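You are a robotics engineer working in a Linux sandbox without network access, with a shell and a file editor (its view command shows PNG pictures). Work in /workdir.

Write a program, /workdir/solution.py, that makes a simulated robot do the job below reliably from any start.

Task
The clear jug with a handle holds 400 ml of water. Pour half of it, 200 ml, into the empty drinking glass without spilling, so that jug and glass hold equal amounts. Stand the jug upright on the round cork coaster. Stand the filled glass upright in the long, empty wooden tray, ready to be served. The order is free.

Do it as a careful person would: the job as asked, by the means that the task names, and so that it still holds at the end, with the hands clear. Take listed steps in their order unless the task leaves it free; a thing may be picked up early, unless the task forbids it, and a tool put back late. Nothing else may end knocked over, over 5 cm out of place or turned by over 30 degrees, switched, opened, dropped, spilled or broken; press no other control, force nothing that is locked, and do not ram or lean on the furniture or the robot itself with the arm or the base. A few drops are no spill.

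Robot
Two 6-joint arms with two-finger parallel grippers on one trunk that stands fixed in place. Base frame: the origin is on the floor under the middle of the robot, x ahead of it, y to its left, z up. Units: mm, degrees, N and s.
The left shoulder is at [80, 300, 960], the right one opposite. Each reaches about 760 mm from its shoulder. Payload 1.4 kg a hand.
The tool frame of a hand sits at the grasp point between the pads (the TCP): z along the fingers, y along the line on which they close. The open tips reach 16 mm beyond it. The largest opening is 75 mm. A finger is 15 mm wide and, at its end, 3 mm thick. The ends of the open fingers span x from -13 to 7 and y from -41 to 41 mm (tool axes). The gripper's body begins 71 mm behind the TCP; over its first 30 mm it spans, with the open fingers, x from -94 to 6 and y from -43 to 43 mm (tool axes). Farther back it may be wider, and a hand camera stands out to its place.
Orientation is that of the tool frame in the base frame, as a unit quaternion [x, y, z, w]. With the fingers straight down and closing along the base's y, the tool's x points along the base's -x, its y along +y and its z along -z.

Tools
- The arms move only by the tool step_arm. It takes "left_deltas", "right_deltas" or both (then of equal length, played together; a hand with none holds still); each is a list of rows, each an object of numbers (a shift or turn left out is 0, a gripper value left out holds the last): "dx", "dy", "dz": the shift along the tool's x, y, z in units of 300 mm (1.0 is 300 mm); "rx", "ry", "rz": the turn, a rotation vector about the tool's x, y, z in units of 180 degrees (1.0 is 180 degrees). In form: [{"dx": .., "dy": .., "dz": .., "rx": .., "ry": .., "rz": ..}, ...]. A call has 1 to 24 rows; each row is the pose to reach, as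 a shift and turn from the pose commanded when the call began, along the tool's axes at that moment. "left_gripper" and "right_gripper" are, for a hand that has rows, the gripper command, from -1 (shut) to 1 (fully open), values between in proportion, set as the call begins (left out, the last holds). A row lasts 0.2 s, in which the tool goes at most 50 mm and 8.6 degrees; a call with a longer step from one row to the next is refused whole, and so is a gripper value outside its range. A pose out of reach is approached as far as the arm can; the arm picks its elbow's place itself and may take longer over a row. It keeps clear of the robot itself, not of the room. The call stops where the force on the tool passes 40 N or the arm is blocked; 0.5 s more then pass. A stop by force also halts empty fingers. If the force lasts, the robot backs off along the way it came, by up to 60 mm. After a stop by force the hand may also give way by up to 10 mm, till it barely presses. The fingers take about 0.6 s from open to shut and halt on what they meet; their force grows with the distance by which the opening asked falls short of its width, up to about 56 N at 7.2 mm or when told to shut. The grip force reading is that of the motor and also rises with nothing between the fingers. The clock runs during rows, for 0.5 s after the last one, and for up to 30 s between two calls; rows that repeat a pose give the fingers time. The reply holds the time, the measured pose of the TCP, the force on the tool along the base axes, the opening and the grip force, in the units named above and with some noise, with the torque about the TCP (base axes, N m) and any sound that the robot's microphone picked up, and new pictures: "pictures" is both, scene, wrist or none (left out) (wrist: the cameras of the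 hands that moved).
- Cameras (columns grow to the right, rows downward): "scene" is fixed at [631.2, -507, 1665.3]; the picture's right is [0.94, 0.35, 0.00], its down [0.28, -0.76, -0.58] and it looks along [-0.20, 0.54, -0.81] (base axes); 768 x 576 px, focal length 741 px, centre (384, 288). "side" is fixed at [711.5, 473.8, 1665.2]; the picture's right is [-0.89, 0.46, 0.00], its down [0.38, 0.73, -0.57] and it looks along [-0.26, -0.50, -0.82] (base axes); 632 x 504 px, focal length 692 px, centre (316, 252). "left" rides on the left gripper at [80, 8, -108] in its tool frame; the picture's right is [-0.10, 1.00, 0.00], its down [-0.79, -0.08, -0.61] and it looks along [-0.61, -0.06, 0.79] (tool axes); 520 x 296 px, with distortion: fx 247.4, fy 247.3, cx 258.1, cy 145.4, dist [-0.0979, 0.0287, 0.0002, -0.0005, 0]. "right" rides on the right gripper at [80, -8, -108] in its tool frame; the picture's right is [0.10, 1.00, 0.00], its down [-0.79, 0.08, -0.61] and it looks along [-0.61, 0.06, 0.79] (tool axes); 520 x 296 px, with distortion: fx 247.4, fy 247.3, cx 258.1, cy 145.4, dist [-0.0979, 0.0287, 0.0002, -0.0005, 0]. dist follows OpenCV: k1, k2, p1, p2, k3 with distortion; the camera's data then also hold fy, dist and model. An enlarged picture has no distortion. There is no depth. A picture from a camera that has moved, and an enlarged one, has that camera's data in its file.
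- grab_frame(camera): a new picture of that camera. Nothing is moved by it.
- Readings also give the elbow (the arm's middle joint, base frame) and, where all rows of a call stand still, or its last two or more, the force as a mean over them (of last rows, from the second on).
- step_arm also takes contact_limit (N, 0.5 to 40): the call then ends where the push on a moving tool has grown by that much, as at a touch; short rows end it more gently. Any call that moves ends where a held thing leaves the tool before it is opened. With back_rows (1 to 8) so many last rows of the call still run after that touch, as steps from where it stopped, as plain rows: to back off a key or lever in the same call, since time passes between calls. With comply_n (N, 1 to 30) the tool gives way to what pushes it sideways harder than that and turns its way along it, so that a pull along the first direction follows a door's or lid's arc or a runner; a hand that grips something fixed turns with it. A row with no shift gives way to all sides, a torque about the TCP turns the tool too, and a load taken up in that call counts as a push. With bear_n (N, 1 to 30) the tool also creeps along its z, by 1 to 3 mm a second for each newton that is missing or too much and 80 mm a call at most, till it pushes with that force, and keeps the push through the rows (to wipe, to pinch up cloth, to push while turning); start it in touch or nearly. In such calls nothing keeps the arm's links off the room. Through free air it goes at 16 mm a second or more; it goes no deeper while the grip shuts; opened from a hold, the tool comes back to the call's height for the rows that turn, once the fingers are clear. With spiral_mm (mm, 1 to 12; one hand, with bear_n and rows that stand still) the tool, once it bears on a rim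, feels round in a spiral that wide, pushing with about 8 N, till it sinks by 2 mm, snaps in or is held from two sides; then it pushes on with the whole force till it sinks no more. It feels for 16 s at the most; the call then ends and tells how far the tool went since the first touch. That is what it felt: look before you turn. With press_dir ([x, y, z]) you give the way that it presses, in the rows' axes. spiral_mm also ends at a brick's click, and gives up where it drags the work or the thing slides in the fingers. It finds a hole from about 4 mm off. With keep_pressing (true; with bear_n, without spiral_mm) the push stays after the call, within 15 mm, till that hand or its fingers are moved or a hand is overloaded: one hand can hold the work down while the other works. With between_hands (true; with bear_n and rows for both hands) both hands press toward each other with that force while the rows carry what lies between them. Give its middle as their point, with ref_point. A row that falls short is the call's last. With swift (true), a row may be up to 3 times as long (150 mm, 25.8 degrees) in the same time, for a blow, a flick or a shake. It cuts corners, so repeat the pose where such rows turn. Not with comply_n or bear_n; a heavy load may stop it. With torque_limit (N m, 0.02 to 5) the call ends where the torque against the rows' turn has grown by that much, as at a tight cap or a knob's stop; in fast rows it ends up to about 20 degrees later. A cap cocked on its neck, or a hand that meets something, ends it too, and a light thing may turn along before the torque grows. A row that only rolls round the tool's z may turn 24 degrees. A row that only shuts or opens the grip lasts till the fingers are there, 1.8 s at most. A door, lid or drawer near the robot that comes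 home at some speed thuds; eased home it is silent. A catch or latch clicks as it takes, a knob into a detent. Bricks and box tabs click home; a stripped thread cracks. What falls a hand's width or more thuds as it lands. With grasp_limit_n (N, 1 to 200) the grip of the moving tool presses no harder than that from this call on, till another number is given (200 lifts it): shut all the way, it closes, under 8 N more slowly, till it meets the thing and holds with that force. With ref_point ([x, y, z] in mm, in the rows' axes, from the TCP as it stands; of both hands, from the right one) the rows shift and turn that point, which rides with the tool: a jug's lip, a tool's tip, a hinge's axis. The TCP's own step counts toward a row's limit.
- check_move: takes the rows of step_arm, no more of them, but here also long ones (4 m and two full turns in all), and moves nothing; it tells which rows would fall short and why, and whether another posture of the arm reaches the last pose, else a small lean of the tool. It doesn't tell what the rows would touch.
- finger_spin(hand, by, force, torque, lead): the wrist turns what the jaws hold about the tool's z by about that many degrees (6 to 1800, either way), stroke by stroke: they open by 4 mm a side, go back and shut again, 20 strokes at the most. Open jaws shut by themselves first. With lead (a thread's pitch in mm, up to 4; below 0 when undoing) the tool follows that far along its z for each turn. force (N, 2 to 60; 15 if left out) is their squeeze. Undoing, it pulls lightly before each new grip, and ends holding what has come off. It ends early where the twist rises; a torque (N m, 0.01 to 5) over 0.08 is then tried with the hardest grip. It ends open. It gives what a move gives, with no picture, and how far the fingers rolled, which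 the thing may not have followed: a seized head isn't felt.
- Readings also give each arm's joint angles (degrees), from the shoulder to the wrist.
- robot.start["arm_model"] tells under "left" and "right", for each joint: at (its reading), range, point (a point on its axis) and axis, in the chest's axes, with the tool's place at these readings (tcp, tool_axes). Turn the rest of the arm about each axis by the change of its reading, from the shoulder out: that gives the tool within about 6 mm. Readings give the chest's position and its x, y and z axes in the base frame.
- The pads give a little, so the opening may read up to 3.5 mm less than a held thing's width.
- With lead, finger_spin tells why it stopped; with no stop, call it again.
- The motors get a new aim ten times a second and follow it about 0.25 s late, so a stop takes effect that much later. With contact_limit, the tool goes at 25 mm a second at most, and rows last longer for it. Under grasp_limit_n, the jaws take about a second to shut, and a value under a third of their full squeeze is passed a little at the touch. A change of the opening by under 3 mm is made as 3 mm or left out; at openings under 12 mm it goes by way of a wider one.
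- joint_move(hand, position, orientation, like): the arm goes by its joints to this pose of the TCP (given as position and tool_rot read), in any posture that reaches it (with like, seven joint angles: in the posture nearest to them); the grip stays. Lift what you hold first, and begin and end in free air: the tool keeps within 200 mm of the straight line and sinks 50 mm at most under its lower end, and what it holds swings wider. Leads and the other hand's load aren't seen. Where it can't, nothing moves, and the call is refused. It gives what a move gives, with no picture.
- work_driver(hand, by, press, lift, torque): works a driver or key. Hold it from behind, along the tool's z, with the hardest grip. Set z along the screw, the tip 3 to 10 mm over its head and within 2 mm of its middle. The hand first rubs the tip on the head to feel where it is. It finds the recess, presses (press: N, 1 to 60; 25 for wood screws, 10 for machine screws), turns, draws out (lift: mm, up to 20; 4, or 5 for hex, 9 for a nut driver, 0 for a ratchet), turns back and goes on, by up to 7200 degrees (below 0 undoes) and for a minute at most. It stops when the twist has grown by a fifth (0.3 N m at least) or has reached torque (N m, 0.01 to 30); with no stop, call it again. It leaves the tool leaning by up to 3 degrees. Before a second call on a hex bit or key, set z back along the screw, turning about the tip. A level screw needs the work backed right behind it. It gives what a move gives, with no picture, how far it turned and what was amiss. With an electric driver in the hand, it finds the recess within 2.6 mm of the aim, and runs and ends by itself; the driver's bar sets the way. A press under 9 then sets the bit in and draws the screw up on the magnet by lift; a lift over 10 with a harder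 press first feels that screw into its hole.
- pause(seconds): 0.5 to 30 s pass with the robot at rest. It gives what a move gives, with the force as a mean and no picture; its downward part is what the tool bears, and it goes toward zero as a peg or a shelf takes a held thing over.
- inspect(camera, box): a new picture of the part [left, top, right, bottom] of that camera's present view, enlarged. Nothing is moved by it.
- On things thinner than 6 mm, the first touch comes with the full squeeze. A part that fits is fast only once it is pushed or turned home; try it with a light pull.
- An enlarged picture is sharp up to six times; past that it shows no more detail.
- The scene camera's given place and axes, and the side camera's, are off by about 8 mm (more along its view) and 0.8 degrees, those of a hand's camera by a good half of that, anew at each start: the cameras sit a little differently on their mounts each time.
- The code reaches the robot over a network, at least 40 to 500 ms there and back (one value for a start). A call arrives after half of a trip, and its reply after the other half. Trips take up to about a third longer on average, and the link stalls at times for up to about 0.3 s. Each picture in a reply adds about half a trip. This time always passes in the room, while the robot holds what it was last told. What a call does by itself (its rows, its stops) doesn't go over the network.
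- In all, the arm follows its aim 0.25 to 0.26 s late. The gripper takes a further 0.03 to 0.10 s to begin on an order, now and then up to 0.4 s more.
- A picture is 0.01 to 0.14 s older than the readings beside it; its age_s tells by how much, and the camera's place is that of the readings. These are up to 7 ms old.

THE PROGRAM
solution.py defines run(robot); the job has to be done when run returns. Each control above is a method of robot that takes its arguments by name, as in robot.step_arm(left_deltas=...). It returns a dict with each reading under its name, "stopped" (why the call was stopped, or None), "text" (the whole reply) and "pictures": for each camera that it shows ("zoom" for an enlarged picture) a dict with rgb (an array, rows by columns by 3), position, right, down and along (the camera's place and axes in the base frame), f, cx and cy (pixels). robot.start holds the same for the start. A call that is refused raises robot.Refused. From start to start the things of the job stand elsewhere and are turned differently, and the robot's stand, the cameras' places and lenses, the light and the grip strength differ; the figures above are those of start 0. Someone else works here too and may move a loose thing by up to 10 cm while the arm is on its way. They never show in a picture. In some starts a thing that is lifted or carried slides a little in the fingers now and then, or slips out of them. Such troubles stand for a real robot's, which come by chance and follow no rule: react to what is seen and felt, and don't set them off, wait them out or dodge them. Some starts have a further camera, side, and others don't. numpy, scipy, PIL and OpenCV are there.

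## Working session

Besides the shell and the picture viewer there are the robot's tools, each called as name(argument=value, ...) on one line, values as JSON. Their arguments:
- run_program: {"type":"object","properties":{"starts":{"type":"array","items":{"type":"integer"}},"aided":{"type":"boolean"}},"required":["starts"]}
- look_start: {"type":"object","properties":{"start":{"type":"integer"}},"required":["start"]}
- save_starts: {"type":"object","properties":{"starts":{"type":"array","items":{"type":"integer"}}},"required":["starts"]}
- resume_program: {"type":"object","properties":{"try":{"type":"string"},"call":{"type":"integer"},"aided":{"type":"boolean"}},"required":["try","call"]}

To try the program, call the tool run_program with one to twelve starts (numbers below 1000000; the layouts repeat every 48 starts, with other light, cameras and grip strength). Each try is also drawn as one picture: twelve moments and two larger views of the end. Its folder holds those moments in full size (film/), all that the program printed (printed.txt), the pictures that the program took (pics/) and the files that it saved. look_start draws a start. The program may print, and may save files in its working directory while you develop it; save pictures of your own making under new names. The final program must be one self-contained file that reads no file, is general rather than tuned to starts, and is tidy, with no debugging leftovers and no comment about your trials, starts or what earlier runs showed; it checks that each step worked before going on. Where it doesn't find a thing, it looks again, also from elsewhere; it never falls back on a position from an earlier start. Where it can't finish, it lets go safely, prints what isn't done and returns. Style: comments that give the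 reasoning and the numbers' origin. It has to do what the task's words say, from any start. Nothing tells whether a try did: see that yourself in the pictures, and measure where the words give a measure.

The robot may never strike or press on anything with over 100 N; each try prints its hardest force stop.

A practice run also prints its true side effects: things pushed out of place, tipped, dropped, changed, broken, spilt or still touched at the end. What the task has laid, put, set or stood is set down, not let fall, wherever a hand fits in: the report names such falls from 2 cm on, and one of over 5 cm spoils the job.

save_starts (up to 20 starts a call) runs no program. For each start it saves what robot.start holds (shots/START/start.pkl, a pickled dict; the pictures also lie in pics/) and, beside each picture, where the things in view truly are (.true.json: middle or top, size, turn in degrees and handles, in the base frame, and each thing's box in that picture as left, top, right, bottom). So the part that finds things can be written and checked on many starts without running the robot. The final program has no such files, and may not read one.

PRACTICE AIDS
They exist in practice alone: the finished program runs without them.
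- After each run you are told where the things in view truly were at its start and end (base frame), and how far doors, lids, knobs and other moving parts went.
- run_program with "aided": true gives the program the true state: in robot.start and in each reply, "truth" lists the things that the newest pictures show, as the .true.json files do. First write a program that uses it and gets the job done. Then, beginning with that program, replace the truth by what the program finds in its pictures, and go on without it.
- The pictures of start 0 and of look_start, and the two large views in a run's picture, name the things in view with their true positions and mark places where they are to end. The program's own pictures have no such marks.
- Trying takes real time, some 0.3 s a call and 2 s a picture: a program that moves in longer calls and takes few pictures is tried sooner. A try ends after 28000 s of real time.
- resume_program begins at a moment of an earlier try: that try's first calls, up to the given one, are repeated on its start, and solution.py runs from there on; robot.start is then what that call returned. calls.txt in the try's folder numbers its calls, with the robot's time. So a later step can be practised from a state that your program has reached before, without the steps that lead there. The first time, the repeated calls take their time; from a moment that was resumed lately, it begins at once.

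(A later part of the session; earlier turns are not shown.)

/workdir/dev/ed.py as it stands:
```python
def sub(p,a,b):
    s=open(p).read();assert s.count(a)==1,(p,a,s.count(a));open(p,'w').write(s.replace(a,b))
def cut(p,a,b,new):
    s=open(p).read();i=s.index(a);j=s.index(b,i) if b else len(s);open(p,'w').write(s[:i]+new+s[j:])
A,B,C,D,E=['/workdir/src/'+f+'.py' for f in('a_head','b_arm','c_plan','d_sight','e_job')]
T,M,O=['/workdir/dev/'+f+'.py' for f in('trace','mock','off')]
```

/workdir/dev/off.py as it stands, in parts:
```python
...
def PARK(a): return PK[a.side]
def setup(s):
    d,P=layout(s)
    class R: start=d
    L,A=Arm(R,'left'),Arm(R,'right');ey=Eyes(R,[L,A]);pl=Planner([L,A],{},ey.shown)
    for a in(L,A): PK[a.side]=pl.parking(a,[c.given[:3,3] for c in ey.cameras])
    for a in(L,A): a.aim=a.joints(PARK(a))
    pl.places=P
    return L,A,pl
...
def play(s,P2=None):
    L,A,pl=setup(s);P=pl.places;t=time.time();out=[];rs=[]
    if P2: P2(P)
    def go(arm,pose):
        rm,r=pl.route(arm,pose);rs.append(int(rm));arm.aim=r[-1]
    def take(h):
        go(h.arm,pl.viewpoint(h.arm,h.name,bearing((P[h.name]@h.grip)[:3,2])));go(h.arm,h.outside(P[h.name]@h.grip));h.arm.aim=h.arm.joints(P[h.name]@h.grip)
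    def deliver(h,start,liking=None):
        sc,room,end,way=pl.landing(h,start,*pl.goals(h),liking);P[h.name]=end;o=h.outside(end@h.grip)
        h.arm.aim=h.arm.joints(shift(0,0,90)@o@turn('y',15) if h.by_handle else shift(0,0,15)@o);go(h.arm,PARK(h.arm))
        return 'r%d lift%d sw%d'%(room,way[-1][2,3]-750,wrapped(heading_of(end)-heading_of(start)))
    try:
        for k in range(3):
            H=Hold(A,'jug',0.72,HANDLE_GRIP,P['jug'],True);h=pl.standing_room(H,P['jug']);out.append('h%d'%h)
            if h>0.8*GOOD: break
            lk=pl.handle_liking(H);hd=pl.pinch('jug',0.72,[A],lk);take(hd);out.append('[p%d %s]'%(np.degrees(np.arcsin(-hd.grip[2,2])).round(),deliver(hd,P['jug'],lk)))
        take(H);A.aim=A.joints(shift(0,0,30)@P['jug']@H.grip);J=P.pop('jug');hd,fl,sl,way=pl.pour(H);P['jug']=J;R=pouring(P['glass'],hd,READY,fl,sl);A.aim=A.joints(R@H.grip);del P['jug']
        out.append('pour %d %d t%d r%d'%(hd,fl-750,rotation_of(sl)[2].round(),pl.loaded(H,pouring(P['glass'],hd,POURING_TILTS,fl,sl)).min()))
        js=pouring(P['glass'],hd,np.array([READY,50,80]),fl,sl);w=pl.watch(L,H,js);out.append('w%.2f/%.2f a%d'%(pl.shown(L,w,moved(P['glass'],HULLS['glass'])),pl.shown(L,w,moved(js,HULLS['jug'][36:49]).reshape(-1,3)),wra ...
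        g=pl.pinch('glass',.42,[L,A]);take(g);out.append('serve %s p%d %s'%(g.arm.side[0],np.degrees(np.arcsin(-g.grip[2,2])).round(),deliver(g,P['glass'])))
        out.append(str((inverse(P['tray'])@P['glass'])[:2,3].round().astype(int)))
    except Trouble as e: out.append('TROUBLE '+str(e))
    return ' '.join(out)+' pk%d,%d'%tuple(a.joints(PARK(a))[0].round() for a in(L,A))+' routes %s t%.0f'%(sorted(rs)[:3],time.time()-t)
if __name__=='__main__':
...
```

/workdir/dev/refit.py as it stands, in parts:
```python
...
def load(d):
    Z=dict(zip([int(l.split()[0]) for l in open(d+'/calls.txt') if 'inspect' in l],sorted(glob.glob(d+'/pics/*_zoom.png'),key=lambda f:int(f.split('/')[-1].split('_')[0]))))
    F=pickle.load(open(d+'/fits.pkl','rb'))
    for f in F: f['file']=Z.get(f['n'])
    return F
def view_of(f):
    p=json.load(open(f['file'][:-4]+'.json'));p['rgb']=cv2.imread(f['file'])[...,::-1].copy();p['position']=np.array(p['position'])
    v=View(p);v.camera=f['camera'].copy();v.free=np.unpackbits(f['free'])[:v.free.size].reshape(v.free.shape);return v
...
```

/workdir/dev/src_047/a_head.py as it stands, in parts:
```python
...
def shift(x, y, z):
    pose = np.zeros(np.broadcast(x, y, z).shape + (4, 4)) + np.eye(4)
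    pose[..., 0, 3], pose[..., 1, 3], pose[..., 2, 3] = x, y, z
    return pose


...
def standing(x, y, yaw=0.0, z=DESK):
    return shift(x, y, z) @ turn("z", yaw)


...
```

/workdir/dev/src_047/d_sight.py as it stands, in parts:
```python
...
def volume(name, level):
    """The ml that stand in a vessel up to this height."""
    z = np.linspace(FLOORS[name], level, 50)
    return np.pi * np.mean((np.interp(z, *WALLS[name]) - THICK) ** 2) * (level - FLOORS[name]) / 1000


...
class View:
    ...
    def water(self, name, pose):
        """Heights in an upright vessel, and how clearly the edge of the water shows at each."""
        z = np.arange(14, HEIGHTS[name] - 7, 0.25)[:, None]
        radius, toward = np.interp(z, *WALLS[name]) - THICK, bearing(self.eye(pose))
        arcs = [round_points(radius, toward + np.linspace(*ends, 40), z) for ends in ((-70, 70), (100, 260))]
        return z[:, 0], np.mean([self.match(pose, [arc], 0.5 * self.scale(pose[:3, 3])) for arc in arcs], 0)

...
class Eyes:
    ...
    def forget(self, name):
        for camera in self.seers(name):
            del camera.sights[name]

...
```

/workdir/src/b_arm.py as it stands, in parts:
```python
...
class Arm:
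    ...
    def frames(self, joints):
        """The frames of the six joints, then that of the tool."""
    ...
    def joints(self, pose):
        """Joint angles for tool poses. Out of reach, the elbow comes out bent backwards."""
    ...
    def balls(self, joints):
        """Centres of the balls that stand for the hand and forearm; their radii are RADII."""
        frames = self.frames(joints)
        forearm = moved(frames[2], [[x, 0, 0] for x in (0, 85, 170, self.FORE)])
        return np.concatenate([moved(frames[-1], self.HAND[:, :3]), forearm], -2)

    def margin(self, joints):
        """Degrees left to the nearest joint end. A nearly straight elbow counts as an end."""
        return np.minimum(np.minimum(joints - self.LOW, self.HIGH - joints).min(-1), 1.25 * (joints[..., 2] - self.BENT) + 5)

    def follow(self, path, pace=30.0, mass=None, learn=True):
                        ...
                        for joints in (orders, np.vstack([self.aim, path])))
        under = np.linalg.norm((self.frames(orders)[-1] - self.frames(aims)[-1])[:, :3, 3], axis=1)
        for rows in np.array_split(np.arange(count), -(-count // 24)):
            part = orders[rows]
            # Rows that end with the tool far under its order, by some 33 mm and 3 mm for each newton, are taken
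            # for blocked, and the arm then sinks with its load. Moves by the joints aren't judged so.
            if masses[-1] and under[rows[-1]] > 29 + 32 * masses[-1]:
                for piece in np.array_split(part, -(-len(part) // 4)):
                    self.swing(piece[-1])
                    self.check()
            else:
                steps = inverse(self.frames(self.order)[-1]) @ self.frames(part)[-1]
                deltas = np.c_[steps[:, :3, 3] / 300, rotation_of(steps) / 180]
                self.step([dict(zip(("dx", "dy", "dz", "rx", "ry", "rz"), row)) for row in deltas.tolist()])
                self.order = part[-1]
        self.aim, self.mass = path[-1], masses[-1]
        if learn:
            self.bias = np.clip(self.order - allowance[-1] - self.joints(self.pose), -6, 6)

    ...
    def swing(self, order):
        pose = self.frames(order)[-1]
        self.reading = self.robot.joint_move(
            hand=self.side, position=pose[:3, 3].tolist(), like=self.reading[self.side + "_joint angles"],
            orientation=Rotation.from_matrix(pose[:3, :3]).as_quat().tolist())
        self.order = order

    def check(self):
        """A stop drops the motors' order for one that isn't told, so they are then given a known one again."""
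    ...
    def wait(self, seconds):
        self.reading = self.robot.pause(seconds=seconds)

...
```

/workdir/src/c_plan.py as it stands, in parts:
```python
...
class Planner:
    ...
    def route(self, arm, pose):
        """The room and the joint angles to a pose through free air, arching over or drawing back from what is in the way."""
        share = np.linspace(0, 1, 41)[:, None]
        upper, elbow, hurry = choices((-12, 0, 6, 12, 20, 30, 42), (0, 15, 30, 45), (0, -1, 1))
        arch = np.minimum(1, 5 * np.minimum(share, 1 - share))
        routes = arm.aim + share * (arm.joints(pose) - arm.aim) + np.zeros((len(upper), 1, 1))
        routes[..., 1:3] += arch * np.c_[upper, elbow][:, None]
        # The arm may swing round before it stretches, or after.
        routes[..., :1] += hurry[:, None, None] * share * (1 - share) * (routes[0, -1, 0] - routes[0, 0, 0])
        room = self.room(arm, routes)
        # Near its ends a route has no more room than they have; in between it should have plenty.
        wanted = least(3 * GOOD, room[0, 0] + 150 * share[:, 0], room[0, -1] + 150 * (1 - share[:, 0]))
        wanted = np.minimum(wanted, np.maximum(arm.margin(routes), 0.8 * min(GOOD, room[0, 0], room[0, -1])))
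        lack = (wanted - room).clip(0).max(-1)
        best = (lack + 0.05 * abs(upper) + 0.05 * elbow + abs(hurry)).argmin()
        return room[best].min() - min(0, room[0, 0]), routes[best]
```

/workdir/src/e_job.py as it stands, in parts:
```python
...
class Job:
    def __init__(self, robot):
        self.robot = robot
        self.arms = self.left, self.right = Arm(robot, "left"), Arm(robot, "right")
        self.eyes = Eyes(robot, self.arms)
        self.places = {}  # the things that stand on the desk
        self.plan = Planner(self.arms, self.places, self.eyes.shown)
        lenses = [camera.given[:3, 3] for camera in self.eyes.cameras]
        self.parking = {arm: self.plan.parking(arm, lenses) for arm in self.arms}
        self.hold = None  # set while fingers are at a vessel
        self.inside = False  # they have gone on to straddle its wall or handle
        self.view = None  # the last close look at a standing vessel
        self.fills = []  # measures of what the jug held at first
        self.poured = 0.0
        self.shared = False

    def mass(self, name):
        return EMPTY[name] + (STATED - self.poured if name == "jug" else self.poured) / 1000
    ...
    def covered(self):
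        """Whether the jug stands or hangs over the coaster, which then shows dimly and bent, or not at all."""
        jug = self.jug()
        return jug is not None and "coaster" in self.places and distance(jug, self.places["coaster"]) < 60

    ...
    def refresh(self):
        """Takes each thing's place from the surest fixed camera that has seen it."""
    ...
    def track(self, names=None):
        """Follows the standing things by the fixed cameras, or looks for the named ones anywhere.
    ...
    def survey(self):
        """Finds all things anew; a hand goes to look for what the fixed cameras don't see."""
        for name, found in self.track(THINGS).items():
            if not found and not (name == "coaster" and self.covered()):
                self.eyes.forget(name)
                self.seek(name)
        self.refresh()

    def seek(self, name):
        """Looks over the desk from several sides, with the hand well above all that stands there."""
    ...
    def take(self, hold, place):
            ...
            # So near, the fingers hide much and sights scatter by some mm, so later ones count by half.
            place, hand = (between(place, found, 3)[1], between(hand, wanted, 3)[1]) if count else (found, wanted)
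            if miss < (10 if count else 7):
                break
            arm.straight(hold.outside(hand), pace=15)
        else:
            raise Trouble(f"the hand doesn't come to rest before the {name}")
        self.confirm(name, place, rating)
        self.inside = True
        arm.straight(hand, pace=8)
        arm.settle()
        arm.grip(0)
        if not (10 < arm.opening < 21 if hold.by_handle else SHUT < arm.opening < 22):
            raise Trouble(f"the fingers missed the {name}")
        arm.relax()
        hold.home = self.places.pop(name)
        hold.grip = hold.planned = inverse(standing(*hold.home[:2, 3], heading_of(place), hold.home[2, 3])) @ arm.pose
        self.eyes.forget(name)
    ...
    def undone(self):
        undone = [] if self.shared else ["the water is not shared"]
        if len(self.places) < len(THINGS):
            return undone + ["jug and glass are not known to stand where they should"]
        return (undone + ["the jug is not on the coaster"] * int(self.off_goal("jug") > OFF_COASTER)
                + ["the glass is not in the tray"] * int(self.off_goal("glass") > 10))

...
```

```bash
cd /workdir/dev; cat > t_5.py <<'E'
exec(open('/workdir/dev/t_room.py').read().split("if __name__=='__main__':\n    L")[0])
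L,A,pl=setup(10);P=pl.places;P['jug']=standing(429,-119,-105,756);P['glass']=standing(750,126,0);P['tray']=standing(766,114,-92)
p=shift(752.8,100.6,932.2);p[:3,:3]=Rotation.from_quat([0.074, 0.815, -0.043, 0.573]).as_matrix()
L.aim=L.joints(p);print(L.aim)
rm,r=pl.route(L,PARK(L));print(rm)
F=L.frames(r)[-1];b=L.balls(r)
print(np.c_[r,F[:,:3,3],L.margin(r),pl.gap(b,Arm.RADII,()),np.array([(np.linalg.norm(b-b.clip(*box),axis=-1)-Arm.RADII).min(-1) for box in FURNITURE[[0,5,6,7]]]).T][:20])
E
python t_5.py; ls ../runs/054_start605050/pics
```

```text
[-18.  25.  28.  17.   8.  -2.]
5.555920333381277
[[-18.  25.  28.  17.   8.  -2. 753. 101. 932.  13.  78. 113.  95.  10.  45.]
 [-18.  27.  34.  18.   8.  -2. 737. 106. 909.  20.  54. 101.  84.  12.  61.]
 [-18.  29.  40.  19.   7.  -2. 720. 112. 886.  27.  32.  90.  78.  14.  77.]
 [-17.  31.  45.  20.   7.  -2. 700. 120. 865.  34.  11.  80.  78.  17.  93.]
 [-17.  33.  51.  21.   7.  -2. 679. 130. 845.  41.  15.  72.  57.  19. 109.]
 [-17.  35.  56.  22.   7.  -2. 655. 141. 826.  48.  39.  59.  38.  22. 120.]
 [-16.  37.  62.  23.   7.  -2. 630. 153. 808.  55.  52.  41.  20.  28. 131.]
 [-16.  39.  67.  24.   6.  -2. 602. 166. 792.  62.  77.  25.   6.  35. 143.]
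 [-15.  41.  73.  26.   6.  -2. 573. 180. 778.  68. 102.  10.  23.  44. 156.]
 [-14.  43.  75.  27.   6.  -1. 565. 188. 784.  71. 111.  16.  32.  39. 153.]
 [-13.  45.  76.  28.   6.  -1. 558. 197. 791.  73. 120.  23.  41.  35. 151.]
 [-13.  48.  78.  29.   6.  -1. 550. 206. 797.  73. 129.  29.  51.  32. 150.]
 [-12.  50.  80.  30.   5.  -1. 541. 216. 803.  72. 139.  35.  62.  31. 150.]
 [-11.  52.  82.  31.   5.  -1. 533. 226. 809.  70. 149.  40.  72.  31. 150.]
 [ -9.  54.  84.  32.   5.  -1. 524. 237. 814.  69. 160.  46.  83.  32. 151.]
 [ -8.  56.  85.  34.   5.  -1. 514. 248. 819.  68. 172.  51.  94.  34. 149.]
 [ -7.  58.  87.  35.   5.  -1. 504. 259. 825.  67. 182.  56. 106.  38. 148.]
 [ -5.  60.  89.  36.   4.  -1. 494. 270. 830.  66. 193.  61. 118.  43. 148.]
 [ -4.  62.  91.  37.   4.  -1. 483. 282. 834.  65. 204.  66. 130.  48. 149.]
 [ -2.  64.  92.  38.   4.  -1. 472. 293. 839.  64. 215.  70. 141.  48. 151.]]
321_zoom.json
321_zoom.png
322_zoom.json
322_zoom.png
323_zoom.json
323_zoom.png
```

```bash
cd /workdir; python - <<'E'
exec(open('dev/ed.py').read())
sub(C,'''        lack = (wanted - room).clip(0).max(-1)
        best = (lack + 0.05 * abs(upper) + 0.05 * elbow + abs(hurry)).argmin()
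''','''        lack = (wanted - room).clip(0).max(-1)
        # A hand may be 25 mm lower than it reads, so room from what stands on the desk counts threefold,
        # and a route had better not dip under its ends.
        gap = self.gap(arm.balls(routes), Arm.RADII, ())
        heights = arm.frames(routes)[-1][..., 2, 3]
        lack += 2 * (wanted - gap).clip(0).max(-1) + 0.3 * (heights[0, [0, -1]].min() - heights.min(-1))
        best = (lack + 0.05 * abs(upper) + 0.05 * elbow + abs(hurry)).argmin()
''')
sub(B,'''                    self.swing(piece[-1])
                    self.check()
''','''                    self.swing(piece[-1])
                    self.check()
                self.wait(0.8)  # they leave a stretched arm swaying by up to 30 mm, for about one period
''')
sub(E,'''        self.shared = False

''','''        self.shared = self.spilled = False
        self.surveyed = False  # all things have been seen standing since a hand last took one

''')
sub(E,'''        for name, found in self.track(THINGS).items():
            if not found and not (name == "coaster" and self.covered()):
                self.eyes.forget(name)
                self.seek(name)
        self.refresh()
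''','''        self.surveyed = False
        for name, found in self.track(THINGS).items():
            if not found and not (name == "coaster" and self.covered()):
                self.eyes.forget(name)
                self.seek(name)
        self.refresh()
        self.surveyed = True
''')
sub(E,'''        self.inside = True
''','''        self.inside, self.surveyed = True, False
''')
sub(E,'''        if len(self.places) < len(THINGS):
            return undone + ["jug and glass are not known to stand where they should"]''','''        if not self.surveyed:
            return undone + ["jug and glass are not seen to stand where they should"]''')
s=open(O).read().replace("rm,r=pl.route(arm,pose);rs.append(int(rm));","rm,r=pl.route(arm,pose);g=pl.gap(arm.balls(r),Arm.RADII,());z=arm.frames(r)[-1][:,2,3];rs.append((int(rm),int(min(g.min()-min(g[0],g[-1],36),0)),int(z.min()-min(z[0],z[-1]))));").replace("sorted(rs)[:3]","(sorted(r[0] for r in rs)[:3],min(r[1] for r in rs),min(r[2] for r in rs))");open(O,'w').write(s)
E
cd dev; python t_5.py | head -12; cat > t_w.py <<'E'
exec(open('/workdir/dev/refit.py').read())
import re
for d in sorted(glob.glob('/workdir/runs/04[78]_*')+glob.glob('/workdir/runs/052_*')):
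    m=re.findall(r'poured (\d+)',open(d+'/log.txt').read());o=[]
    for f in load(d):
        if f['cam'] in('left','right') and f['name']=='glass' and f['args'][0]==18:
            z,c=view_of(f).water('glass',f['pose']);o.append('%.0f:%.2f'%(volume('glass',z[c.argmax()]),c.max()))
    print(d[-12:].split('start')[1],m[-1],*o,end=' | ')
E
python t_w.py & python off.py | sed 's/ h.*serve/ /' | cut -c1-100 | paste - - ; wait
```

```text
[-18.  25.  28.  17.   8.  -2.]
-38.0
[[ -18.   25.   28.   17.    8.   -2.  753.  101.  932.   13.   78.  113.   95.   10.   45.]
 [ -18.   32.   30.   18.    8.   -2.  746.  103. 1002.   15.  118.  173.  152.   -3.  -18.]
 [ -18.   40.   32.   19.    7.   -2.  733.  108. 1071.   18.  170.  231.  209.   -9.  -38.]
 [ -17.   47.   34.   20.    7.   -2.  714.  116. 1137.   20.  226.  287.  265.   -4.  -34.]
 [ -17.   54.   36.   21.    7.   -2.  688.  127. 1199.   22.  283.  340.  320.   -9.  -27.]
 [ -17.   61.   37.   22.    7.   -2.  657.  141. 1258.   24.  319.  390.  373.  -18.  -27.]
 [ -16.   69.   39.   23.    7.   -2.  620.  156. 1312.   27.  354.  404.  424.  -34.  -14.]
 [ -16.   76.   41.   24.    6.   -2.  579.  173. 1362.   29.  390.  414.  473.  -27.   19.]
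 [ -15.   83.   43.   26.    6.   -2.  533.  191. 1405.   31.  426.  420.  519.  -14.   65.]
 [ -14.   85.   45.   27.    6.   -1.  525.  198. 1403.   33.  431.  421.  522.  -14.   74.]
1 199 202:0.59 | 13 206 206:0.88 206:0.90 | 14 198 196:0.59 | 19 199 200:0.83 169:0.39 168:0.33 168:0.34 168:0.37 | 20 206 206:0.81 | 22 206 209:0.70 | 24 202 200:0.78 | 26 202 201:0.84 | 27 198 199:0.86 | 30 201 197:0.37 | 5 0 | 8 199 200:0.85 | 13 209 209:0.85 209:0.87 | 15 202 203:0.59 | 17 198 200:0.68 | 19 207 207:0.80 207:0.64 208:0.90 | 21 208 208:0.78 | 26 199 197:0.74 | 29 199 198:0.85 | 31 205 198:0.54 | 33 198 200:0.75 | 34 203 204:0.66 | 35 204 205:0.54 | 5 198 199:0.57 | 125857 199 200:0.51 | 21869 201 202:0.69 | 266845 206 205:0.60 | 450162 199 199:0.52 | 548366 198 195:0.58 | 605050 205 205:0.78 | 643996 201 201:0.83 | 940321 199 205:0.55 | 0  l p35 r20 lift62 sw20 [-12   0] pk50,-50 routes ([-7, 8, 19], -1, -31) t7	1  l p42 r22 lift62 sw0 [0 0] pk50,-50 routes ([8, 27, 27], 0, 0) t4
2  l p35 r21 lift62 sw10 [24  0] pk50,-50 routes ([0, 8, 19], 0, 0) t7	3  r p26 r11 lift62 sw10 [60  0] pk50,-50 routes ([8, 12, 15], 0, -4) t7
4  l p30 r19 lift62 sw30 [48  0] pk50,-50 routes ([-3, 8, 8], 0, 0) t5	5  l p35 r22 lift62 sw0 [0 0] pk50,-50 routes ([8, 12, 18], 0, 0) t10
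6  r p30 r21 lift62 sw-30 [0 0] pk50,-50 routes ([8, 19, 23], 0, 0) t7	7  l p42 r19 lift62 sw0 [12  0] pk50,-50 routes ([7, 8, 15], 0, 0) t6
8  l p42 r20 lift62 sw0 [12  0] pk50,-50 routes ([8, 18, 19], 0, 0) t6	9  r p35 r22 lift62 sw-30 [0 0] pk75,-125 routes ([8, 15, 15], 0, -10) t4
10  l p23 r12 lift62 sw-20 [  0 -12] pk50,-50 routes ([-1, 8, 18], -16, -89) t6	11  r p26 r15 lift62 sw0 [72  0] pk50,-50 routes ([8, 17, 18], 0, 0) t7
12  l p35 r22 lift62 sw0 [-36   0] pk50,-50 routes ([8, 19, 24], 0, 0) t8	13  l p26 r20 lift62 sw30 [-24   0] pk50,-50 routes ([-17, 3, 19], 0, -2) t6
14  r p30 r17 lift62 sw10 [12  0] pk50,-50 routes ([8, 18, 19], 0, 0) t6	15  l p42 r22 lift62 sw0 [12  0] pk50,-50 routes ([8, 14, 15], 0, 0) t6
16  l p35 r20 lift62 sw10 [12  0] pk50,-50 routes ([-13, 8, 19], 0, 0) t7	17  l p35 r22 lift62 sw10 [0 0] pk50,-50 routes ([0, 8, 11], 0, 0) t6
18  r p35 r22 lift62 sw10 [0 0] pk50,-50 routes ([8, 18, 28], 0, 0) t8	19  l p35 r21 lift62 sw40 [48  0] pk50,-50 routes ([-1, 8, 22], 0, 0) t4
20  l p42 r22 lift62 sw30 [0 0] pk50,-50 routes ([8, 16, 16], -2, 0) t6	21  l p30 r22 lift62 sw40 [0 0] pk50,-50 routes ([1, 8, 28], 0, 0) t3
22  l p35 r19 lift62 sw50 [24  0] pk50,-50 routes ([-1, 8, 11], 0, 0) t4	23  l p42 r19 lift62 sw0 [0 0] pk50,-50 routes ([8, 14, 17], 0, 0) t6
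24  l p35 r22 lift62 sw0 [0 0] pk50,-50 routes ([8, 14, 18], 0, 0) t7	25  r p20 r13 lift62 sw10 [0 0] pk50,-50 routes ([8, 10, 14], 0, 0) t5
26  r p26 r17 lift62 sw-10 [0 0] pk50,-50 routes ([8, 12, 15], 0, 0) t6	27  l p42 r22 lift62 sw0 [0 0] pk50,-50 routes ([8, 19, 21], -1, 0) t7
28  l p23 r13 lift62 sw-20 [-72   0] pk50,-50 routes ([-13, 8, 18], 0, 0) t7	29  l p35 r22 lift62 sw30 [0 0] pk50,-50 routes ([-5, 8, 19], 0, -30) t7
30  r p50 r22 lift62 sw0 [0 0] pk50,-50 routes ([-5, 23, 27], 0, 0) t4	31  r p35 r21 lift62 sw0 [0 0] pk50,-50 routes ([8, 22, 28], 0, -6) t4
32  l p42 r22 lift62 sw10 [0 0] pk50,-50 routes ([8, 18, 28], 0, 0) t4	33  l p35 r17 lift62 sw-10 [0 0] pk50,-50 routes ([6, 8, 28], 0, 0) t4
34  l p35 r21 lift62 sw0 [0 0] pk50,-50 routes ([8, 16, 17], 0, 0) t6	35  l p42 r22 lift62 sw0 [0 0] pk50,-50 routes ([8, 14, 18], 0, 0) t5
```

```bash
cd /workdir; wc -l src/*; cat src/a_head.py; cat src/c_plan.py
```

```text
   89 src/a_head.py
  178 src/b_arm.py
  358 src/c_plan.py
  515 src/d_sight.py
  509 src/e_job.py
 1649 total
import cv2
import numpy as np
from scipy.spatial.transform import Rotation

DESK = 750.0  # height of the desk top


class Trouble(Exception):
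    """A step cannot be finished."""


# ---------------------------------------------------------------- poses
# Poses are 4 x 4 matrices, in mm and degrees. All helpers take whole arrays of them.

def shift(x, y, z):
    pose = np.zeros(np.broadcast(x, y, z).shape + (4, 4)) + np.eye(4)
    pose[..., 0, 3], pose[..., 1, 3], pose[..., 2, 3] = x, y, z
    return pose


def turn(axis, degrees):
    angle = np.radians(degrees)
    i, j = {"x": (1, 2), "y": (2, 0), "z": (0, 1)}[axis]
    pose = np.zeros(np.shape(angle) + (4, 4)) + np.eye(4)
    pose[..., i, i] = pose[..., j, j] = np.cos(angle)
    pose[..., j, i], pose[..., i, j] = np.sin(angle), -np.sin(angle)
    return pose


def rotated(vectors):
    """Turns given as rotation vectors, in degrees."""
    pose = np.zeros(np.shape(vectors)[:-1] + (4, 4)) + np.eye(4)
    pose[..., :3, :3] = Rotation.from_rotvec(vectors, degrees=True).as_matrix()
    return pose


def rotation_of(pose):
    return Rotation.from_matrix(pose[..., :3, :3]).as_rotvec(degrees=True)


def pointing(heading, pitch):
    """Fingers along this compass heading, pitched down, closing level."""
    return turn("z", heading) @ turn("y", 90 + np.asarray(pitch))


def standing(x, y, yaw=0.0, z=DESK):
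    return shift(x, y, z) @ turn("z", yaw)


def moved(pose, points):
    """Points (n, 3) carried by poses (..., 4, 4), as (..., n, 3)."""
    return np.asarray(points, float) @ np.swapaxes(pose[..., :3, :3], -1, -2) + pose[..., None, :3, 3]


def between(first, last, count=25):
    """Poses along the straight line and the shortest turn from one pose to another."""
    share = np.linspace(0, 1, count)[:, None]
    place = shift(*((1 - share) * first[:3, 3] + share * last[:3, 3]).T)
    return place @ rotated(share * rotation_of(last @ inverse(first))) @ shift(*-first[:3, 3]) @ first


def wrapped(degrees):
    return (np.asarray(degrees) + 180) % 360 - 180


def bearing(vector):
    return np.degrees(np.arctan2(vector[..., 1], vector[..., 0]))


def distance(first, last):
    """How far apart two poses are, seen from above."""
    return np.linalg.norm((first - last)[..., :2, 3], axis=-1)


def angle_between(first, last):
    return np.linalg.norm(rotation_of(inverse(first) @ last), axis=-1)


def choices(*ranges):
    """Every combination of the ranges, as one flat array for each."""
    return [grid.ravel() for grid in np.meshgrid(*ranges, indexing="ij")]


def least(*values):
    return np.min(np.broadcast_arrays(*values), axis=0)


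inverse = np.linalg.inv


# ---------------------------------------------------------------- planning

# What the hands keep clear of, as upright blocks with round corners in each thing's own frame:
# middle along x, half length, half width, corner radius, height. The jug's handle is on its +x side.
BLOCKS = {"jug": [(0, 0, 0, 47, 168), (50, 27, 0, 10, 158), (-40, 0, 0, 14, 168)],
          "glass": [(0, 0, 0, 40, 92)], "coaster": [(0, 0, 0, 50, 6)], "tray": [(0, 125, 65, 0, 40)]}
# The furniture, as least and greatest corners, wide enough for wherever the robot stands at the desk.
FURNITURE = np.array([[[-900, -900, 0], [1200, 900, DESK]],
                      [[-70, -445, 0], [172, 445, 858]],  # the robot's trunk, its mast and its shoulders
                      [[-90, -45, 0], [0, 45, 1700]],
                      [[10, -350, 0], [110, -250, 1070]],
                      [[10, 250, 0], [110, 350, 1070]],
                      [[620, 165, 0], [1200, 900, 775]],  # keyboard and mouse
                      [[520, 195, 1085], [1200, 600, 1500]],  # the shade of the desk lamp, and its arm
                      [[620, -200, 1150], [1200, 460, 1500]]])


def ring(radius, z, count=12):
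    angle = np.arange(count) * 2 * np.pi / count
    return np.c_[radius * np.cos(angle), radius * np.sin(angle), np.full(count, z)]


LIP = np.array([-50.0, 0, 167])  # the tip of the jug's spout
HULLS = {"jug": np.vstack([ring(44, 0), ring(46, 45), ring(42, 95), ring(38, 166), LIP, [85, 0, 110], [70, 0, 70]]),
         "glass": np.vstack([ring(37, 0), ring(40, 92)])}
WEIGHS_AT = {"jug": np.array([3, 0, 55, 1]), "glass": np.array([0, 0, 36, 1])}

# The square-on grip on the handle: one finger through the loop, the bar between the pads.
# Pouring is then a roll of the wrist. A steeper hand jams under the handle's arch, and a
# flatter one brings the hand's camera down on the desk.
HANDLE_GRIP = shift(80.5, 0, 100) @ pointing(90, 15) @ shift(0, 0, 6)

MOST_SAG = 70.0  # an arm that its load bends further than this sways, and comes to rest poorly
READY = 25.0  # a tilt at which the jug doesn't run over even if it slides in the fingers
POURING_TILTS = np.array([READY, 38, 50, 62, 72, 84])
GOOD = 12.0  # room, in mm or degrees, that covers the arms' own errors
LIFT = 26.0  # vessels are carried low, 20 mm over the coaster, so that one that slips out stays on its feet
OVER_TRAY = 62.0  # the same over the tray's wall


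def comfort(room):
    """The score of so much room: steep until it is enough, gentle from there on."""
    return 3 * np.minimum(room, GOOD) + 0.3 * np.minimum(room, 2 * GOOD)


def rim_grip(name, heading, pitch, side):
    """A pinch of the wall at the rim, in the vessel's frame: both are wider than the jaws open.

    The glass is pinched shallowly, so that the finger inside stays above the water.
    """
    radius, height = {"jug": (37, 154), "glass": (38, 87)}[name]
    return turn("z", heading) @ shift(0, side * radius, height) @ pointing(0, pitch)


def pouring(glass, heading, tilt, floor, slant):
    """The jug on its way to pour toward a heading: it tips as it nears the glass.

    From 50 degrees on, well before water comes, the lip stays 11 mm short of the glass's middle,
    which leaves room for the arc of the stream, and 20 mm over its rim, unless the jug's foot
    would then be lower than floor. slant turns the jug about its lip.
    """
    short = 11 + 1.45 * np.maximum(50 - tilt, 0)
    angle = np.radians(tilt)
    height = np.maximum(glass[2, 3] + 112, floor + 167 * np.cos(angle) - 9 * np.sin(angle))
    return (standing(glass[0, 3], glass[1, 3], heading + 180, 0) @ shift(short, 0, height)
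            @ turn("y", -tilt) @ slant @ shift(*-LIP))


def looking(arm, point, heading, pitch, back, up, aside):
    """Hand poses that put the hand's camera so far back from a point and over it, looking some degrees aside."""
    return (standing(point[0], point[1], heading, point[2]) @ shift(-back, 0, up) @ pointing(aside, pitch)
            @ shift(-80, -8 * arm.sign, 108))


def heading_of(vessel):
    """The yaw of a vessel that may be tipped toward its spout."""
    return bearing(vessel[..., :3, 1]) - 90


def carrying(start, ends, swing, bulge, lift, lean, count):
    """A vessel's poses from start to over ends, on a bowed line, turning by swing and coming to this lean.

    Its foot keeps at least lift over the desk.
    """
    share = np.linspace(0, 1, count)
    way = ends[..., :3, 3] - start[:3, 3]
    swing, bulge, lift = (np.asarray(value)[..., None] for value in (swing, bulge, lift + lean[2, 3]))
    aside = bulge * np.sin(np.pi * share) / np.hypot(way[..., :1], way[..., 1:2]).clip(50)
    height = DESK + lift + (start[2, 3] - DESK - lift).clip(0) * (1 - share)
    tilts = np.outer(1 - share, rotation_of(turn("z", -heading_of(start)) @ start)) + np.outer(share, rotation_of(lean))
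    return standing(start[0, 3] + share * way[..., :1] - aside * way[..., 1:2],
                    start[1, 3] + share * way[..., 1:2] + aside * way[..., :1],
                    heading_of(start) + swing * share, height) @ rotated(tilts)


class Hold:
    """A way to hold a vessel. grip is the hand's pose, as it is read, in the vessel's frame."""

    def __init__(self, arm, name, mass, grip, home, by_handle=False):
        self.arm, self.name, self.mass, self.home, self.by_handle = arm, name, mass, home, by_handle
        self.grip = self.planned = grip

    @property
    def pose(self):
        return self.arm.pose @ inverse(self.grip)

    def outside(self, hand):
        """Where the fingers are clear of the vessel: back out of the handle, or up off the rim."""
        return hand @ shift(0, 0, -60) if self.by_handle else shift(0, 0, 48) @ hand

    def leans(self):
        """Rotation vectors by which the vessel may be left leaning, from none to all that it has swivelled.

        The hand can't always make up for a swivel between the pads: the desk may be in its way.
        """
        hanging = self.planned @ inverse(self.grip)
        axis = self.grip[:3, 1] * [1, 1, 0]
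        swivel = rotation_of(turn("z", -heading_of(hanging)) @ hanging) @ axis / (axis @ axis)
        return np.outer([0, 0.25, 0.5, 0.75, 1], swivel * axis)

    def slants(self):
        """Turns by which the jug may be off square while it pours, to spare the wrist, and their sizes.

        A sideways lean does little but turn the stream. With a twist about the jug's axis the spout, which
        juts out, still is the lowest point of the rim.
        """
        lean, twist = choices(self.leans()[::2, 0], (0, 5, 10))
        return turn("x", lean) @ turn("z", twist), abs(lean) + twist


class Planner:
    """Rates candidate moves by the least room they leave, and picks among them."""

    def __init__(self, arms, places, shown):
        self.arms, self.places, self.shown = arms, places, shown

    def gap(self, points, radii, skip):
        """Least distance from balls to the things on the desk."""
        gap = np.full(points.shape[:-2], np.inf)
        for name, place in self.places.items():
            if name not in skip:
                local = moved(inverse(place), points)
                for middle, length, width, corner, height in BLOCKS[name]:
                    out = np.hypot((abs(local[..., 0] - middle) - length).clip(0),
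                                   (abs(local[..., 1]) - width).clip(0)) - corner
                    up = local[..., 2] - height
                    distance = np.where((out > 0) & (up > 0), np.hypot(out, up), np.maximum(out, up))
                    gap = np.minimum(gap, (distance - radii).min(-1))
        return gap

    def room(self, arm, joints, skip=(), others=None):
        """Room of a hand at these joints: to the joints' ends, the furniture, the things, the other arm.

        The robot cuts moves short that bring its arms near each other, so they stay 25 mm apart.
        """
        balls = arm.balls(joints)
        if others is None:
            others = next(other.balls(other.aim) for other in self.arms if other is not arm)
        others = others.reshape(-1, 3)
        squares = (balls ** 2).sum(-1)[..., None] + (others ** 2).sum(-1) - 2 * balls @ others.T
        apart = np.sqrt(squares.clip(0)) - Arm.RADII[:, None] - np.resize(Arm.RADII, len(others))
        boxes = [(np.linalg.norm(balls - balls.clip(*box), axis=-1) - Arm.RADII).min(-1) for box in FURNITURE]
        return least(arm.margin(joints), *boxes, self.gap(balls, Arm.RADII, skip), apart.min((-1, -2)) - 25)

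    def loaded(self, hold, poses, most_sag=MOST_SAG, skip=()):
        """The same for a hand that holds a vessel at these poses, with its sag and its own room."""
        arm, joints = hold.arm, hold.arm.joints(poses @ hold.grip)
        load = hold.mass, (inverse(hold.grip) @ WEIGHS_AT[hold.name])[..., :3]
        return least(self.room(arm, joints, (hold.name,)), arm.margin(joints + arm.sag(joints, *load)),
                     most_sag - arm.droop(joints, *load),
                     self.gap(moved(poses, HULLS[hold.name]), 0, (hold.name, "coaster", *skip)))

    def standing_room(self, hold, poses):
        """Room for taking a vessel that stands at these poses, or for leaving it there."""
        outside = self.room(hold.arm, hold.arm.joints(hold.outside(poses @ hold.grip)), (hold.name,))
        return least(outside + 4, self.loaded(hold, poses, skip=["tray"] * (hold.name == "glass")))

    def cleared(self, name, poses):
        """Poses of the glass, raised by a ramp to pass over the tray's wall where its foot is within 20 mm of it."""
        if name != "glass":
            return poses
        local = abs(moved(inverse(self.places["tray"]), poses[..., None, :3, 3])[..., 0, :2])
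        away = np.linalg.norm((local - [125, 65]).clip(0), axis=-1) - 37
        return shift(0, 0, (DESK + OVER_TRAY - (away - 20).clip(0) - poses[..., 2, 3]).clip(0)) @ poses

    def landing(self, hold, start, spots, costs, liking=None, lean=np.zeros(3)):
        """Where to stand a held vessel, and the way to over there. Gives a score, the room, the end, the way.

        liking(ends) adds to the score of end poses.
        """
        spot, swing = choices(np.arange(len(spots)), np.arange(-210, 211, 10) if hold.name == "jug" else np.arange(-100, 101, 10))
        # A leaning vessel comes down on the edge of its foot, and rocks flat as the fingers open.
        lean = shift(0, 0, HULLS[hold.name][0, 0] * np.sin(np.radians(np.linalg.norm(lean)))) @ rotated(lean)
        ends = standing(spots[spot, 0], spots[spot, 1], heading_of(start) + swing, spots[spot, 2]) @ lean
        lifts = LIFT + 16 * hold.by_handle + np.array([0, 26, 60])
        hovers = self.cleared(hold.name, shift(0, 0, DESK + lifts[0] - spots[spot, 2]) @ ends)
        room = np.minimum(self.standing_room(hold, ends), self.loaded(hold, hovers))
        score = comfort(room) - costs[spot] - 0.01 * abs(swing) + (liking(ends) if liking else 0)
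        end, bulge, lift = choices(np.argsort(-score)[:24], (0, -70, 70), lifts)
        # In passing, more sag does no harm.
        ways = self.cleared(hold.name, carrying(start, ends[end], swing[end], bulge, lift, lean, 41))
        way = self.loaded(hold, ways[:, 5::5], MOST_SAG + np.r_[np.full(7, 20), 0]).min(-1)
        score = score[end] + comfort(np.minimum(room[end], way)) - comfort(room[end]) - 0.03 * abs(bulge) - 0.1 * (lift - lifts[0])
        best = score.argmax()
        return score[best], min(room[end[best]], way[best]), ends[end[best]], ways[best]

    def delivery(self, hold, liking):
        """The room, the end and the way for bringing a held vessel to its goal, or else back to where it stood."""
        spots, costs = self.goals(hold)
        spots, costs = np.vstack([spots, hold.home[:3, 3]]), np.r_[costs, 62]
        start, plans = hold.arm.target @ inverse(hold.grip), []
        for lean in hold.leans():
            score, room, end, way = self.landing(hold, start, spots, costs, liking, lean)
            plans.append((score - 1.5 * np.linalg.norm(lean), room, end, np.vstack([between(start, way[0], 5), way])))
            if room > GOOD and score > 0:
                break
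        _, room, end, way = max(plans, key=lambda plan: plan[0])
        if room < -10:
            raise Trouble(f"there is no room to stand the {hold.name}")
        return room, end, way

    def goals(self, hold):
        """The spots where a vessel is to stand, and what each costs."""
        if hold.name == "jug":
            return moved(self.places["coaster"], [[0, 0, 6]]), np.zeros(1)
        # The tray's floor is 242 x 122 mm. Its middle is best, but often beyond the reach.
        along, across = choices(np.arange(-72, 73, 12), (-12, 0, 12))
        costs = 0.08 * abs(along) + 0.3 * (abs(along) - 55).clip(0) + 0.8 * abs(across)
        return moved(self.places["tray"], np.c_[along, across, 0 * along + 4]), costs

    def handle_liking(self, handle):
        """A score for poses of the jug: high where it can be taken by the handle, and rising toward there."""
        yaws = np.arange(0, 360, 5)
        room = self.standing_room(handle, standing(*self.places["coaster"][:2, 3], yaws, DESK + 6))

        def liking(ends):
            then = np.interp(heading_of(ends), yaws, room, period=360)
            left_to_turn = abs(wrapped(heading_of(ends) - yaws[room.argmax()]))
            return 8 * (then > GOOD) + 0.5 * then.clip(0, 1.5 * GOOD) - 0.05 * left_to_turn
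        return liking

    def pinch(self, name, mass, arms, liking=None):
        """The best pinch at the rim for bringing a vessel to its goal."""
        place, plans = self.places[name], []
        # On the jug the pinch, 90 degrees round from the hand's heading, keeps 45 from spout and handle.
        headings = np.r_[-45:46:15, 135:226:15] if name == "jug" else np.arange(-120, 121, 10) - heading_of(place)
        pitches = (35, 40, 45, 52, 60, 70, 80) if name == "jug" else (20, 23, 26, 30, 35, 42, 50)
        for arm in arms:
            for pitch, side in zip(*choices(pitches, (-1, 1))):
                grips = rim_grip(name, headings, pitch, side)
                start = self.cleared(name, standing(*place[:2, 3], heading_of(place), DESK + LIFT))
                holds = Hold(arm, name, mass, grips, place)
                pick = np.minimum(self.standing_room(holds, place), self.loaded(holds, start) + 4)
                askew = abs(wrapped(heading_of(place) + headings - bearing(place[:3, 3] - arm.base)))
                for k in np.argsort(0.02 * askew - np.minimum(pick, 2 * GOOD))[:5 if name == "jug" else 1]:
                    if pick[k] > 0:
                        hold = Hold(arm, name, mass, grips[k], place)
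                        score, room, end, _ = self.landing(hold, start, *self.goals(hold), liking)
                        score += comfort(min(pick[k], room)) - comfort(room) + 0.25 * min(pitch, 42) + 1.5 * min(pitch, pitches[2])
                        plans.append((score, min(pick[k], room), hold))
        _, room, hold = max(plans, key=lambda plan: plan[0], default=(0, 0, None))
        if room < 2:
            raise Trouble(f"there is no way to carry the {name} by its rim")
        return hold

    def pour(self, hold):
        """The heading to pour toward, the height that the jug's foot keeps, its slant, and the way there."""
        glass, start = self.places["glass"], hold.arm.target @ inverse(hold.grip)
        slants, sizes = hold.slants()
        heading, floor, slant = choices(np.arange(0, 360, 3), (DESK + 42, DESK + 68), np.arange(len(slants)))
        poses = pouring(glass, heading[:, None], POURING_TILTS, floor[:, None], slants[slant, None])
        room, cost = self.loaded(hold, poses).min(-1), 0.1 * floor + 0.6 * sizes[slant]
        usable = np.argsort(0.5 * cost - room)[:90]
        raised = shift(0, 0, (floor - moved(start, HULLS["jug"])[:, 2].min()).clip(0)) @ start
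        ways = np.array([between(raised[k], poses[k, 0], 9) for k in usable])
        room = np.minimum(room[usable], self.loaded(hold, ways, np.inf).min(-1) + 4)
        score = np.minimum(room, 1.5 * GOOD) + 0.05 * room - cost[usable]
        if room[score.argmax()] < -6:
            raise Trouble("there is no room to pour")
        k = usable[score.argmax()]
        return heading[k], floor[k], slants[slant[k]], np.vstack([between(start, raised[k], 5), between(raised[k], poses[k, 0])])

    def stage(self, hold, way):
        """The first part of a held vessel's way: some 90 mm, up to a place where the arm may rest."""
        gone = np.r_[0, np.cumsum(distance(way[1:], way[:-1]))]
        halts = (gone > 90) & (gone < gone[-1] - 40) & (self.loaded(hold, way) > 0)
        return way[:halts.argmax() + 1] if halts.any() else way

    def pouring_slant(self, hold, heading, floor):
        """The least slant of the jug that leaves room for all of the pouring."""
        slants, sizes = hold.slants()
        room = self.loaded(hold, pouring(self.places["glass"], heading, POURING_TILTS, floor, slants[:, None])).min(-1)
        if room.max() < -8:
            raise Trouble("there is no room left to pour")
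        return slants[(np.minimum(room, GOOD) - 0.3 * sizes).argmax()]

    def watch(self, arm, hold, jugs):
        """A pose from which this hand's camera sees the glass and, aslant, the jug at these poses."""
        glass, heading = self.places["glass"], heading_of(jugs[-1])
        aslant, aside, pitch, back, up = choices(np.arange(-100, 101, 10), np.arange(-12, 13, 6), (35, 40, 45, 50),
                                                 (230, 265, 300, 340), (60, 85, 110))
        poses = looking(arm, glass[:3, 3] + [0, 0, 92], heading + aslant, pitch, back, up, aside)
        room = self.room(arm, arm.joints(poses), ("jug",), hold.arm.balls(hold.arm.joints(jugs @ hold.grip)))
        mouths, bodies = (moved(jugs, points).reshape(-1, 3) for points in (HULLS["jug"][36:49], HULLS["jug"][12:36:2]))
        score = (np.minimum(room, 1.5 * GOOD) + 60 * self.shown(arm, poses, moved(glass, HULLS["glass"]))
                 + 50 * self.shown(arm, poses, mouths) + 15 * self.shown(arm, poses, bodies)
                 - 0.15 * abs(abs(aslant) - 45) - 0.03 * back - 15 * abs(up / back - 0.33))
        return poses[score.argmax()]

    def viewpoint(self, arm, name, heading):
        """A pose, near this heading, from which the hand's camera looks down at all of a vessel."""
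        place, height = self.places[name], HULLS[name][:, 2].max()
        round_by, tipped, back, up = choices(np.arange(-90, 91, 15), np.arange(-20, 11, 5), (-30, 0, 30, 70), (0, 30, 60))
        poses = looking(arm, place[:3, 3], heading + round_by, 62 + tipped,
                        190 + 0.3 * height + back, 150 + 0.6 * height + up, 0)
        # Until a hand has looked, the fixed cameras' places may be 25 mm off, hence the wider room.
        score = (np.minimum(self.room(arm, arm.joints(poses)), 2.5 * GOOD) + 40 * self.shown(arm, poses, moved(place, HULLS[name]))
                 - 0.1 * abs(round_by) - 0.2 * abs(tipped) - 0.05 * abs(back) - 0.05 * up)
        return poses[score.argmax()]

    def parking(self, arm, eyes):
        """A pose out to the side, in which the arm hides least of the desk from cameras at these places."""
        yaw, upper = choices((50, 75, 100, 125), (107, 80))
        joints = np.c_[arm.sign * yaw, upper, 0 * yaw + 100, upper - 45, 0 * yaw, 0 * yaw]
        frames = arm.frames(joints)
        balls = np.concatenate([arm.balls(joints), moved(frames[1], [[x, 0, 0] for x in (0, 90, 180)])], -2)
        x, y = choices(np.arange(280, 760, 40), np.arange(-280, 140, 40))
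        cost = 0.0003 * yaw + 0.01 * (upper < 100) + (self.room(arm, joints) < GOOD)
        for eye in eyes:
            rays = np.c_[x, y, 0 * x + DESK + 40] - eye
            rays /= np.linalg.norm(rays, axis=1, keepdims=True)
            along = (balls - eye) @ rays.T
            aside = ((balls - eye) ** 2).sum(-1, keepdims=True) - along.clip(0) ** 2
            cost += (aside < np.r_[Arm.RADII, 50, 50, 50][:, None] ** 2).any(-2).mean(-1)
        return frames[-1][cost.argmin()]

    def route(self, arm, pose):
        """The room and the joint angles to a pose through free air, arching over or drawing back from what is in the way."""
        share = np.linspace(0, 1, 41)[:, None]
        upper, elbow, hurry = choices((-12, 0, 6, 12, 20, 30, 42), (0, 15, 30, 45), (0, -1, 1))
        arch = np.minimum(1, 5 * np.minimum(share, 1 - share))
        routes = arm.aim + share * (arm.joints(pose) - arm.aim) + np.zeros((len(upper), 1, 1))
        routes[..., 1:3] += arch * np.c_[upper, elbow][:, None]
        # The arm may swing round before it stretches, or after.
        routes[..., :1] += hurry[:, None, None] * share * (1 - share) * (routes[0, -1, 0] - routes[0, 0, 0])
        room = self.room(arm, routes)
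        # Near its ends a route has no more room than they have; in between it should have plenty.
        wanted = least(3 * GOOD, room[0, 0] + 150 * share[:, 0], room[0, -1] + 150 * (1 - share[:, 0]))
        wanted = np.minimum(wanted, np.maximum(arm.margin(routes), 0.8 * min(GOOD, room[0, 0], room[0, -1])))
        lack = (wanted - room).clip(0).max(-1)
        # A hand may be 25 mm lower than it reads, so room from what stands on the desk counts threefold,
        # and a route had better not dip under its ends.
        gap = self.gap(arm.balls(routes), Arm.RADII, ())
        heights = arm.frames(routes)[-1][..., 2, 3]
        lack += 2 * (wanted - gap).clip(0).max(-1) + 0.3 * (heights[0, [0, -1]].min() - heights.min(-1))
        best = (lack + 0.05 * abs(upper) + 0.05 * elbow + abs(hurry)).argmin()
        return room[best].min() - min(0, room[0, 0]), routes[best]
```

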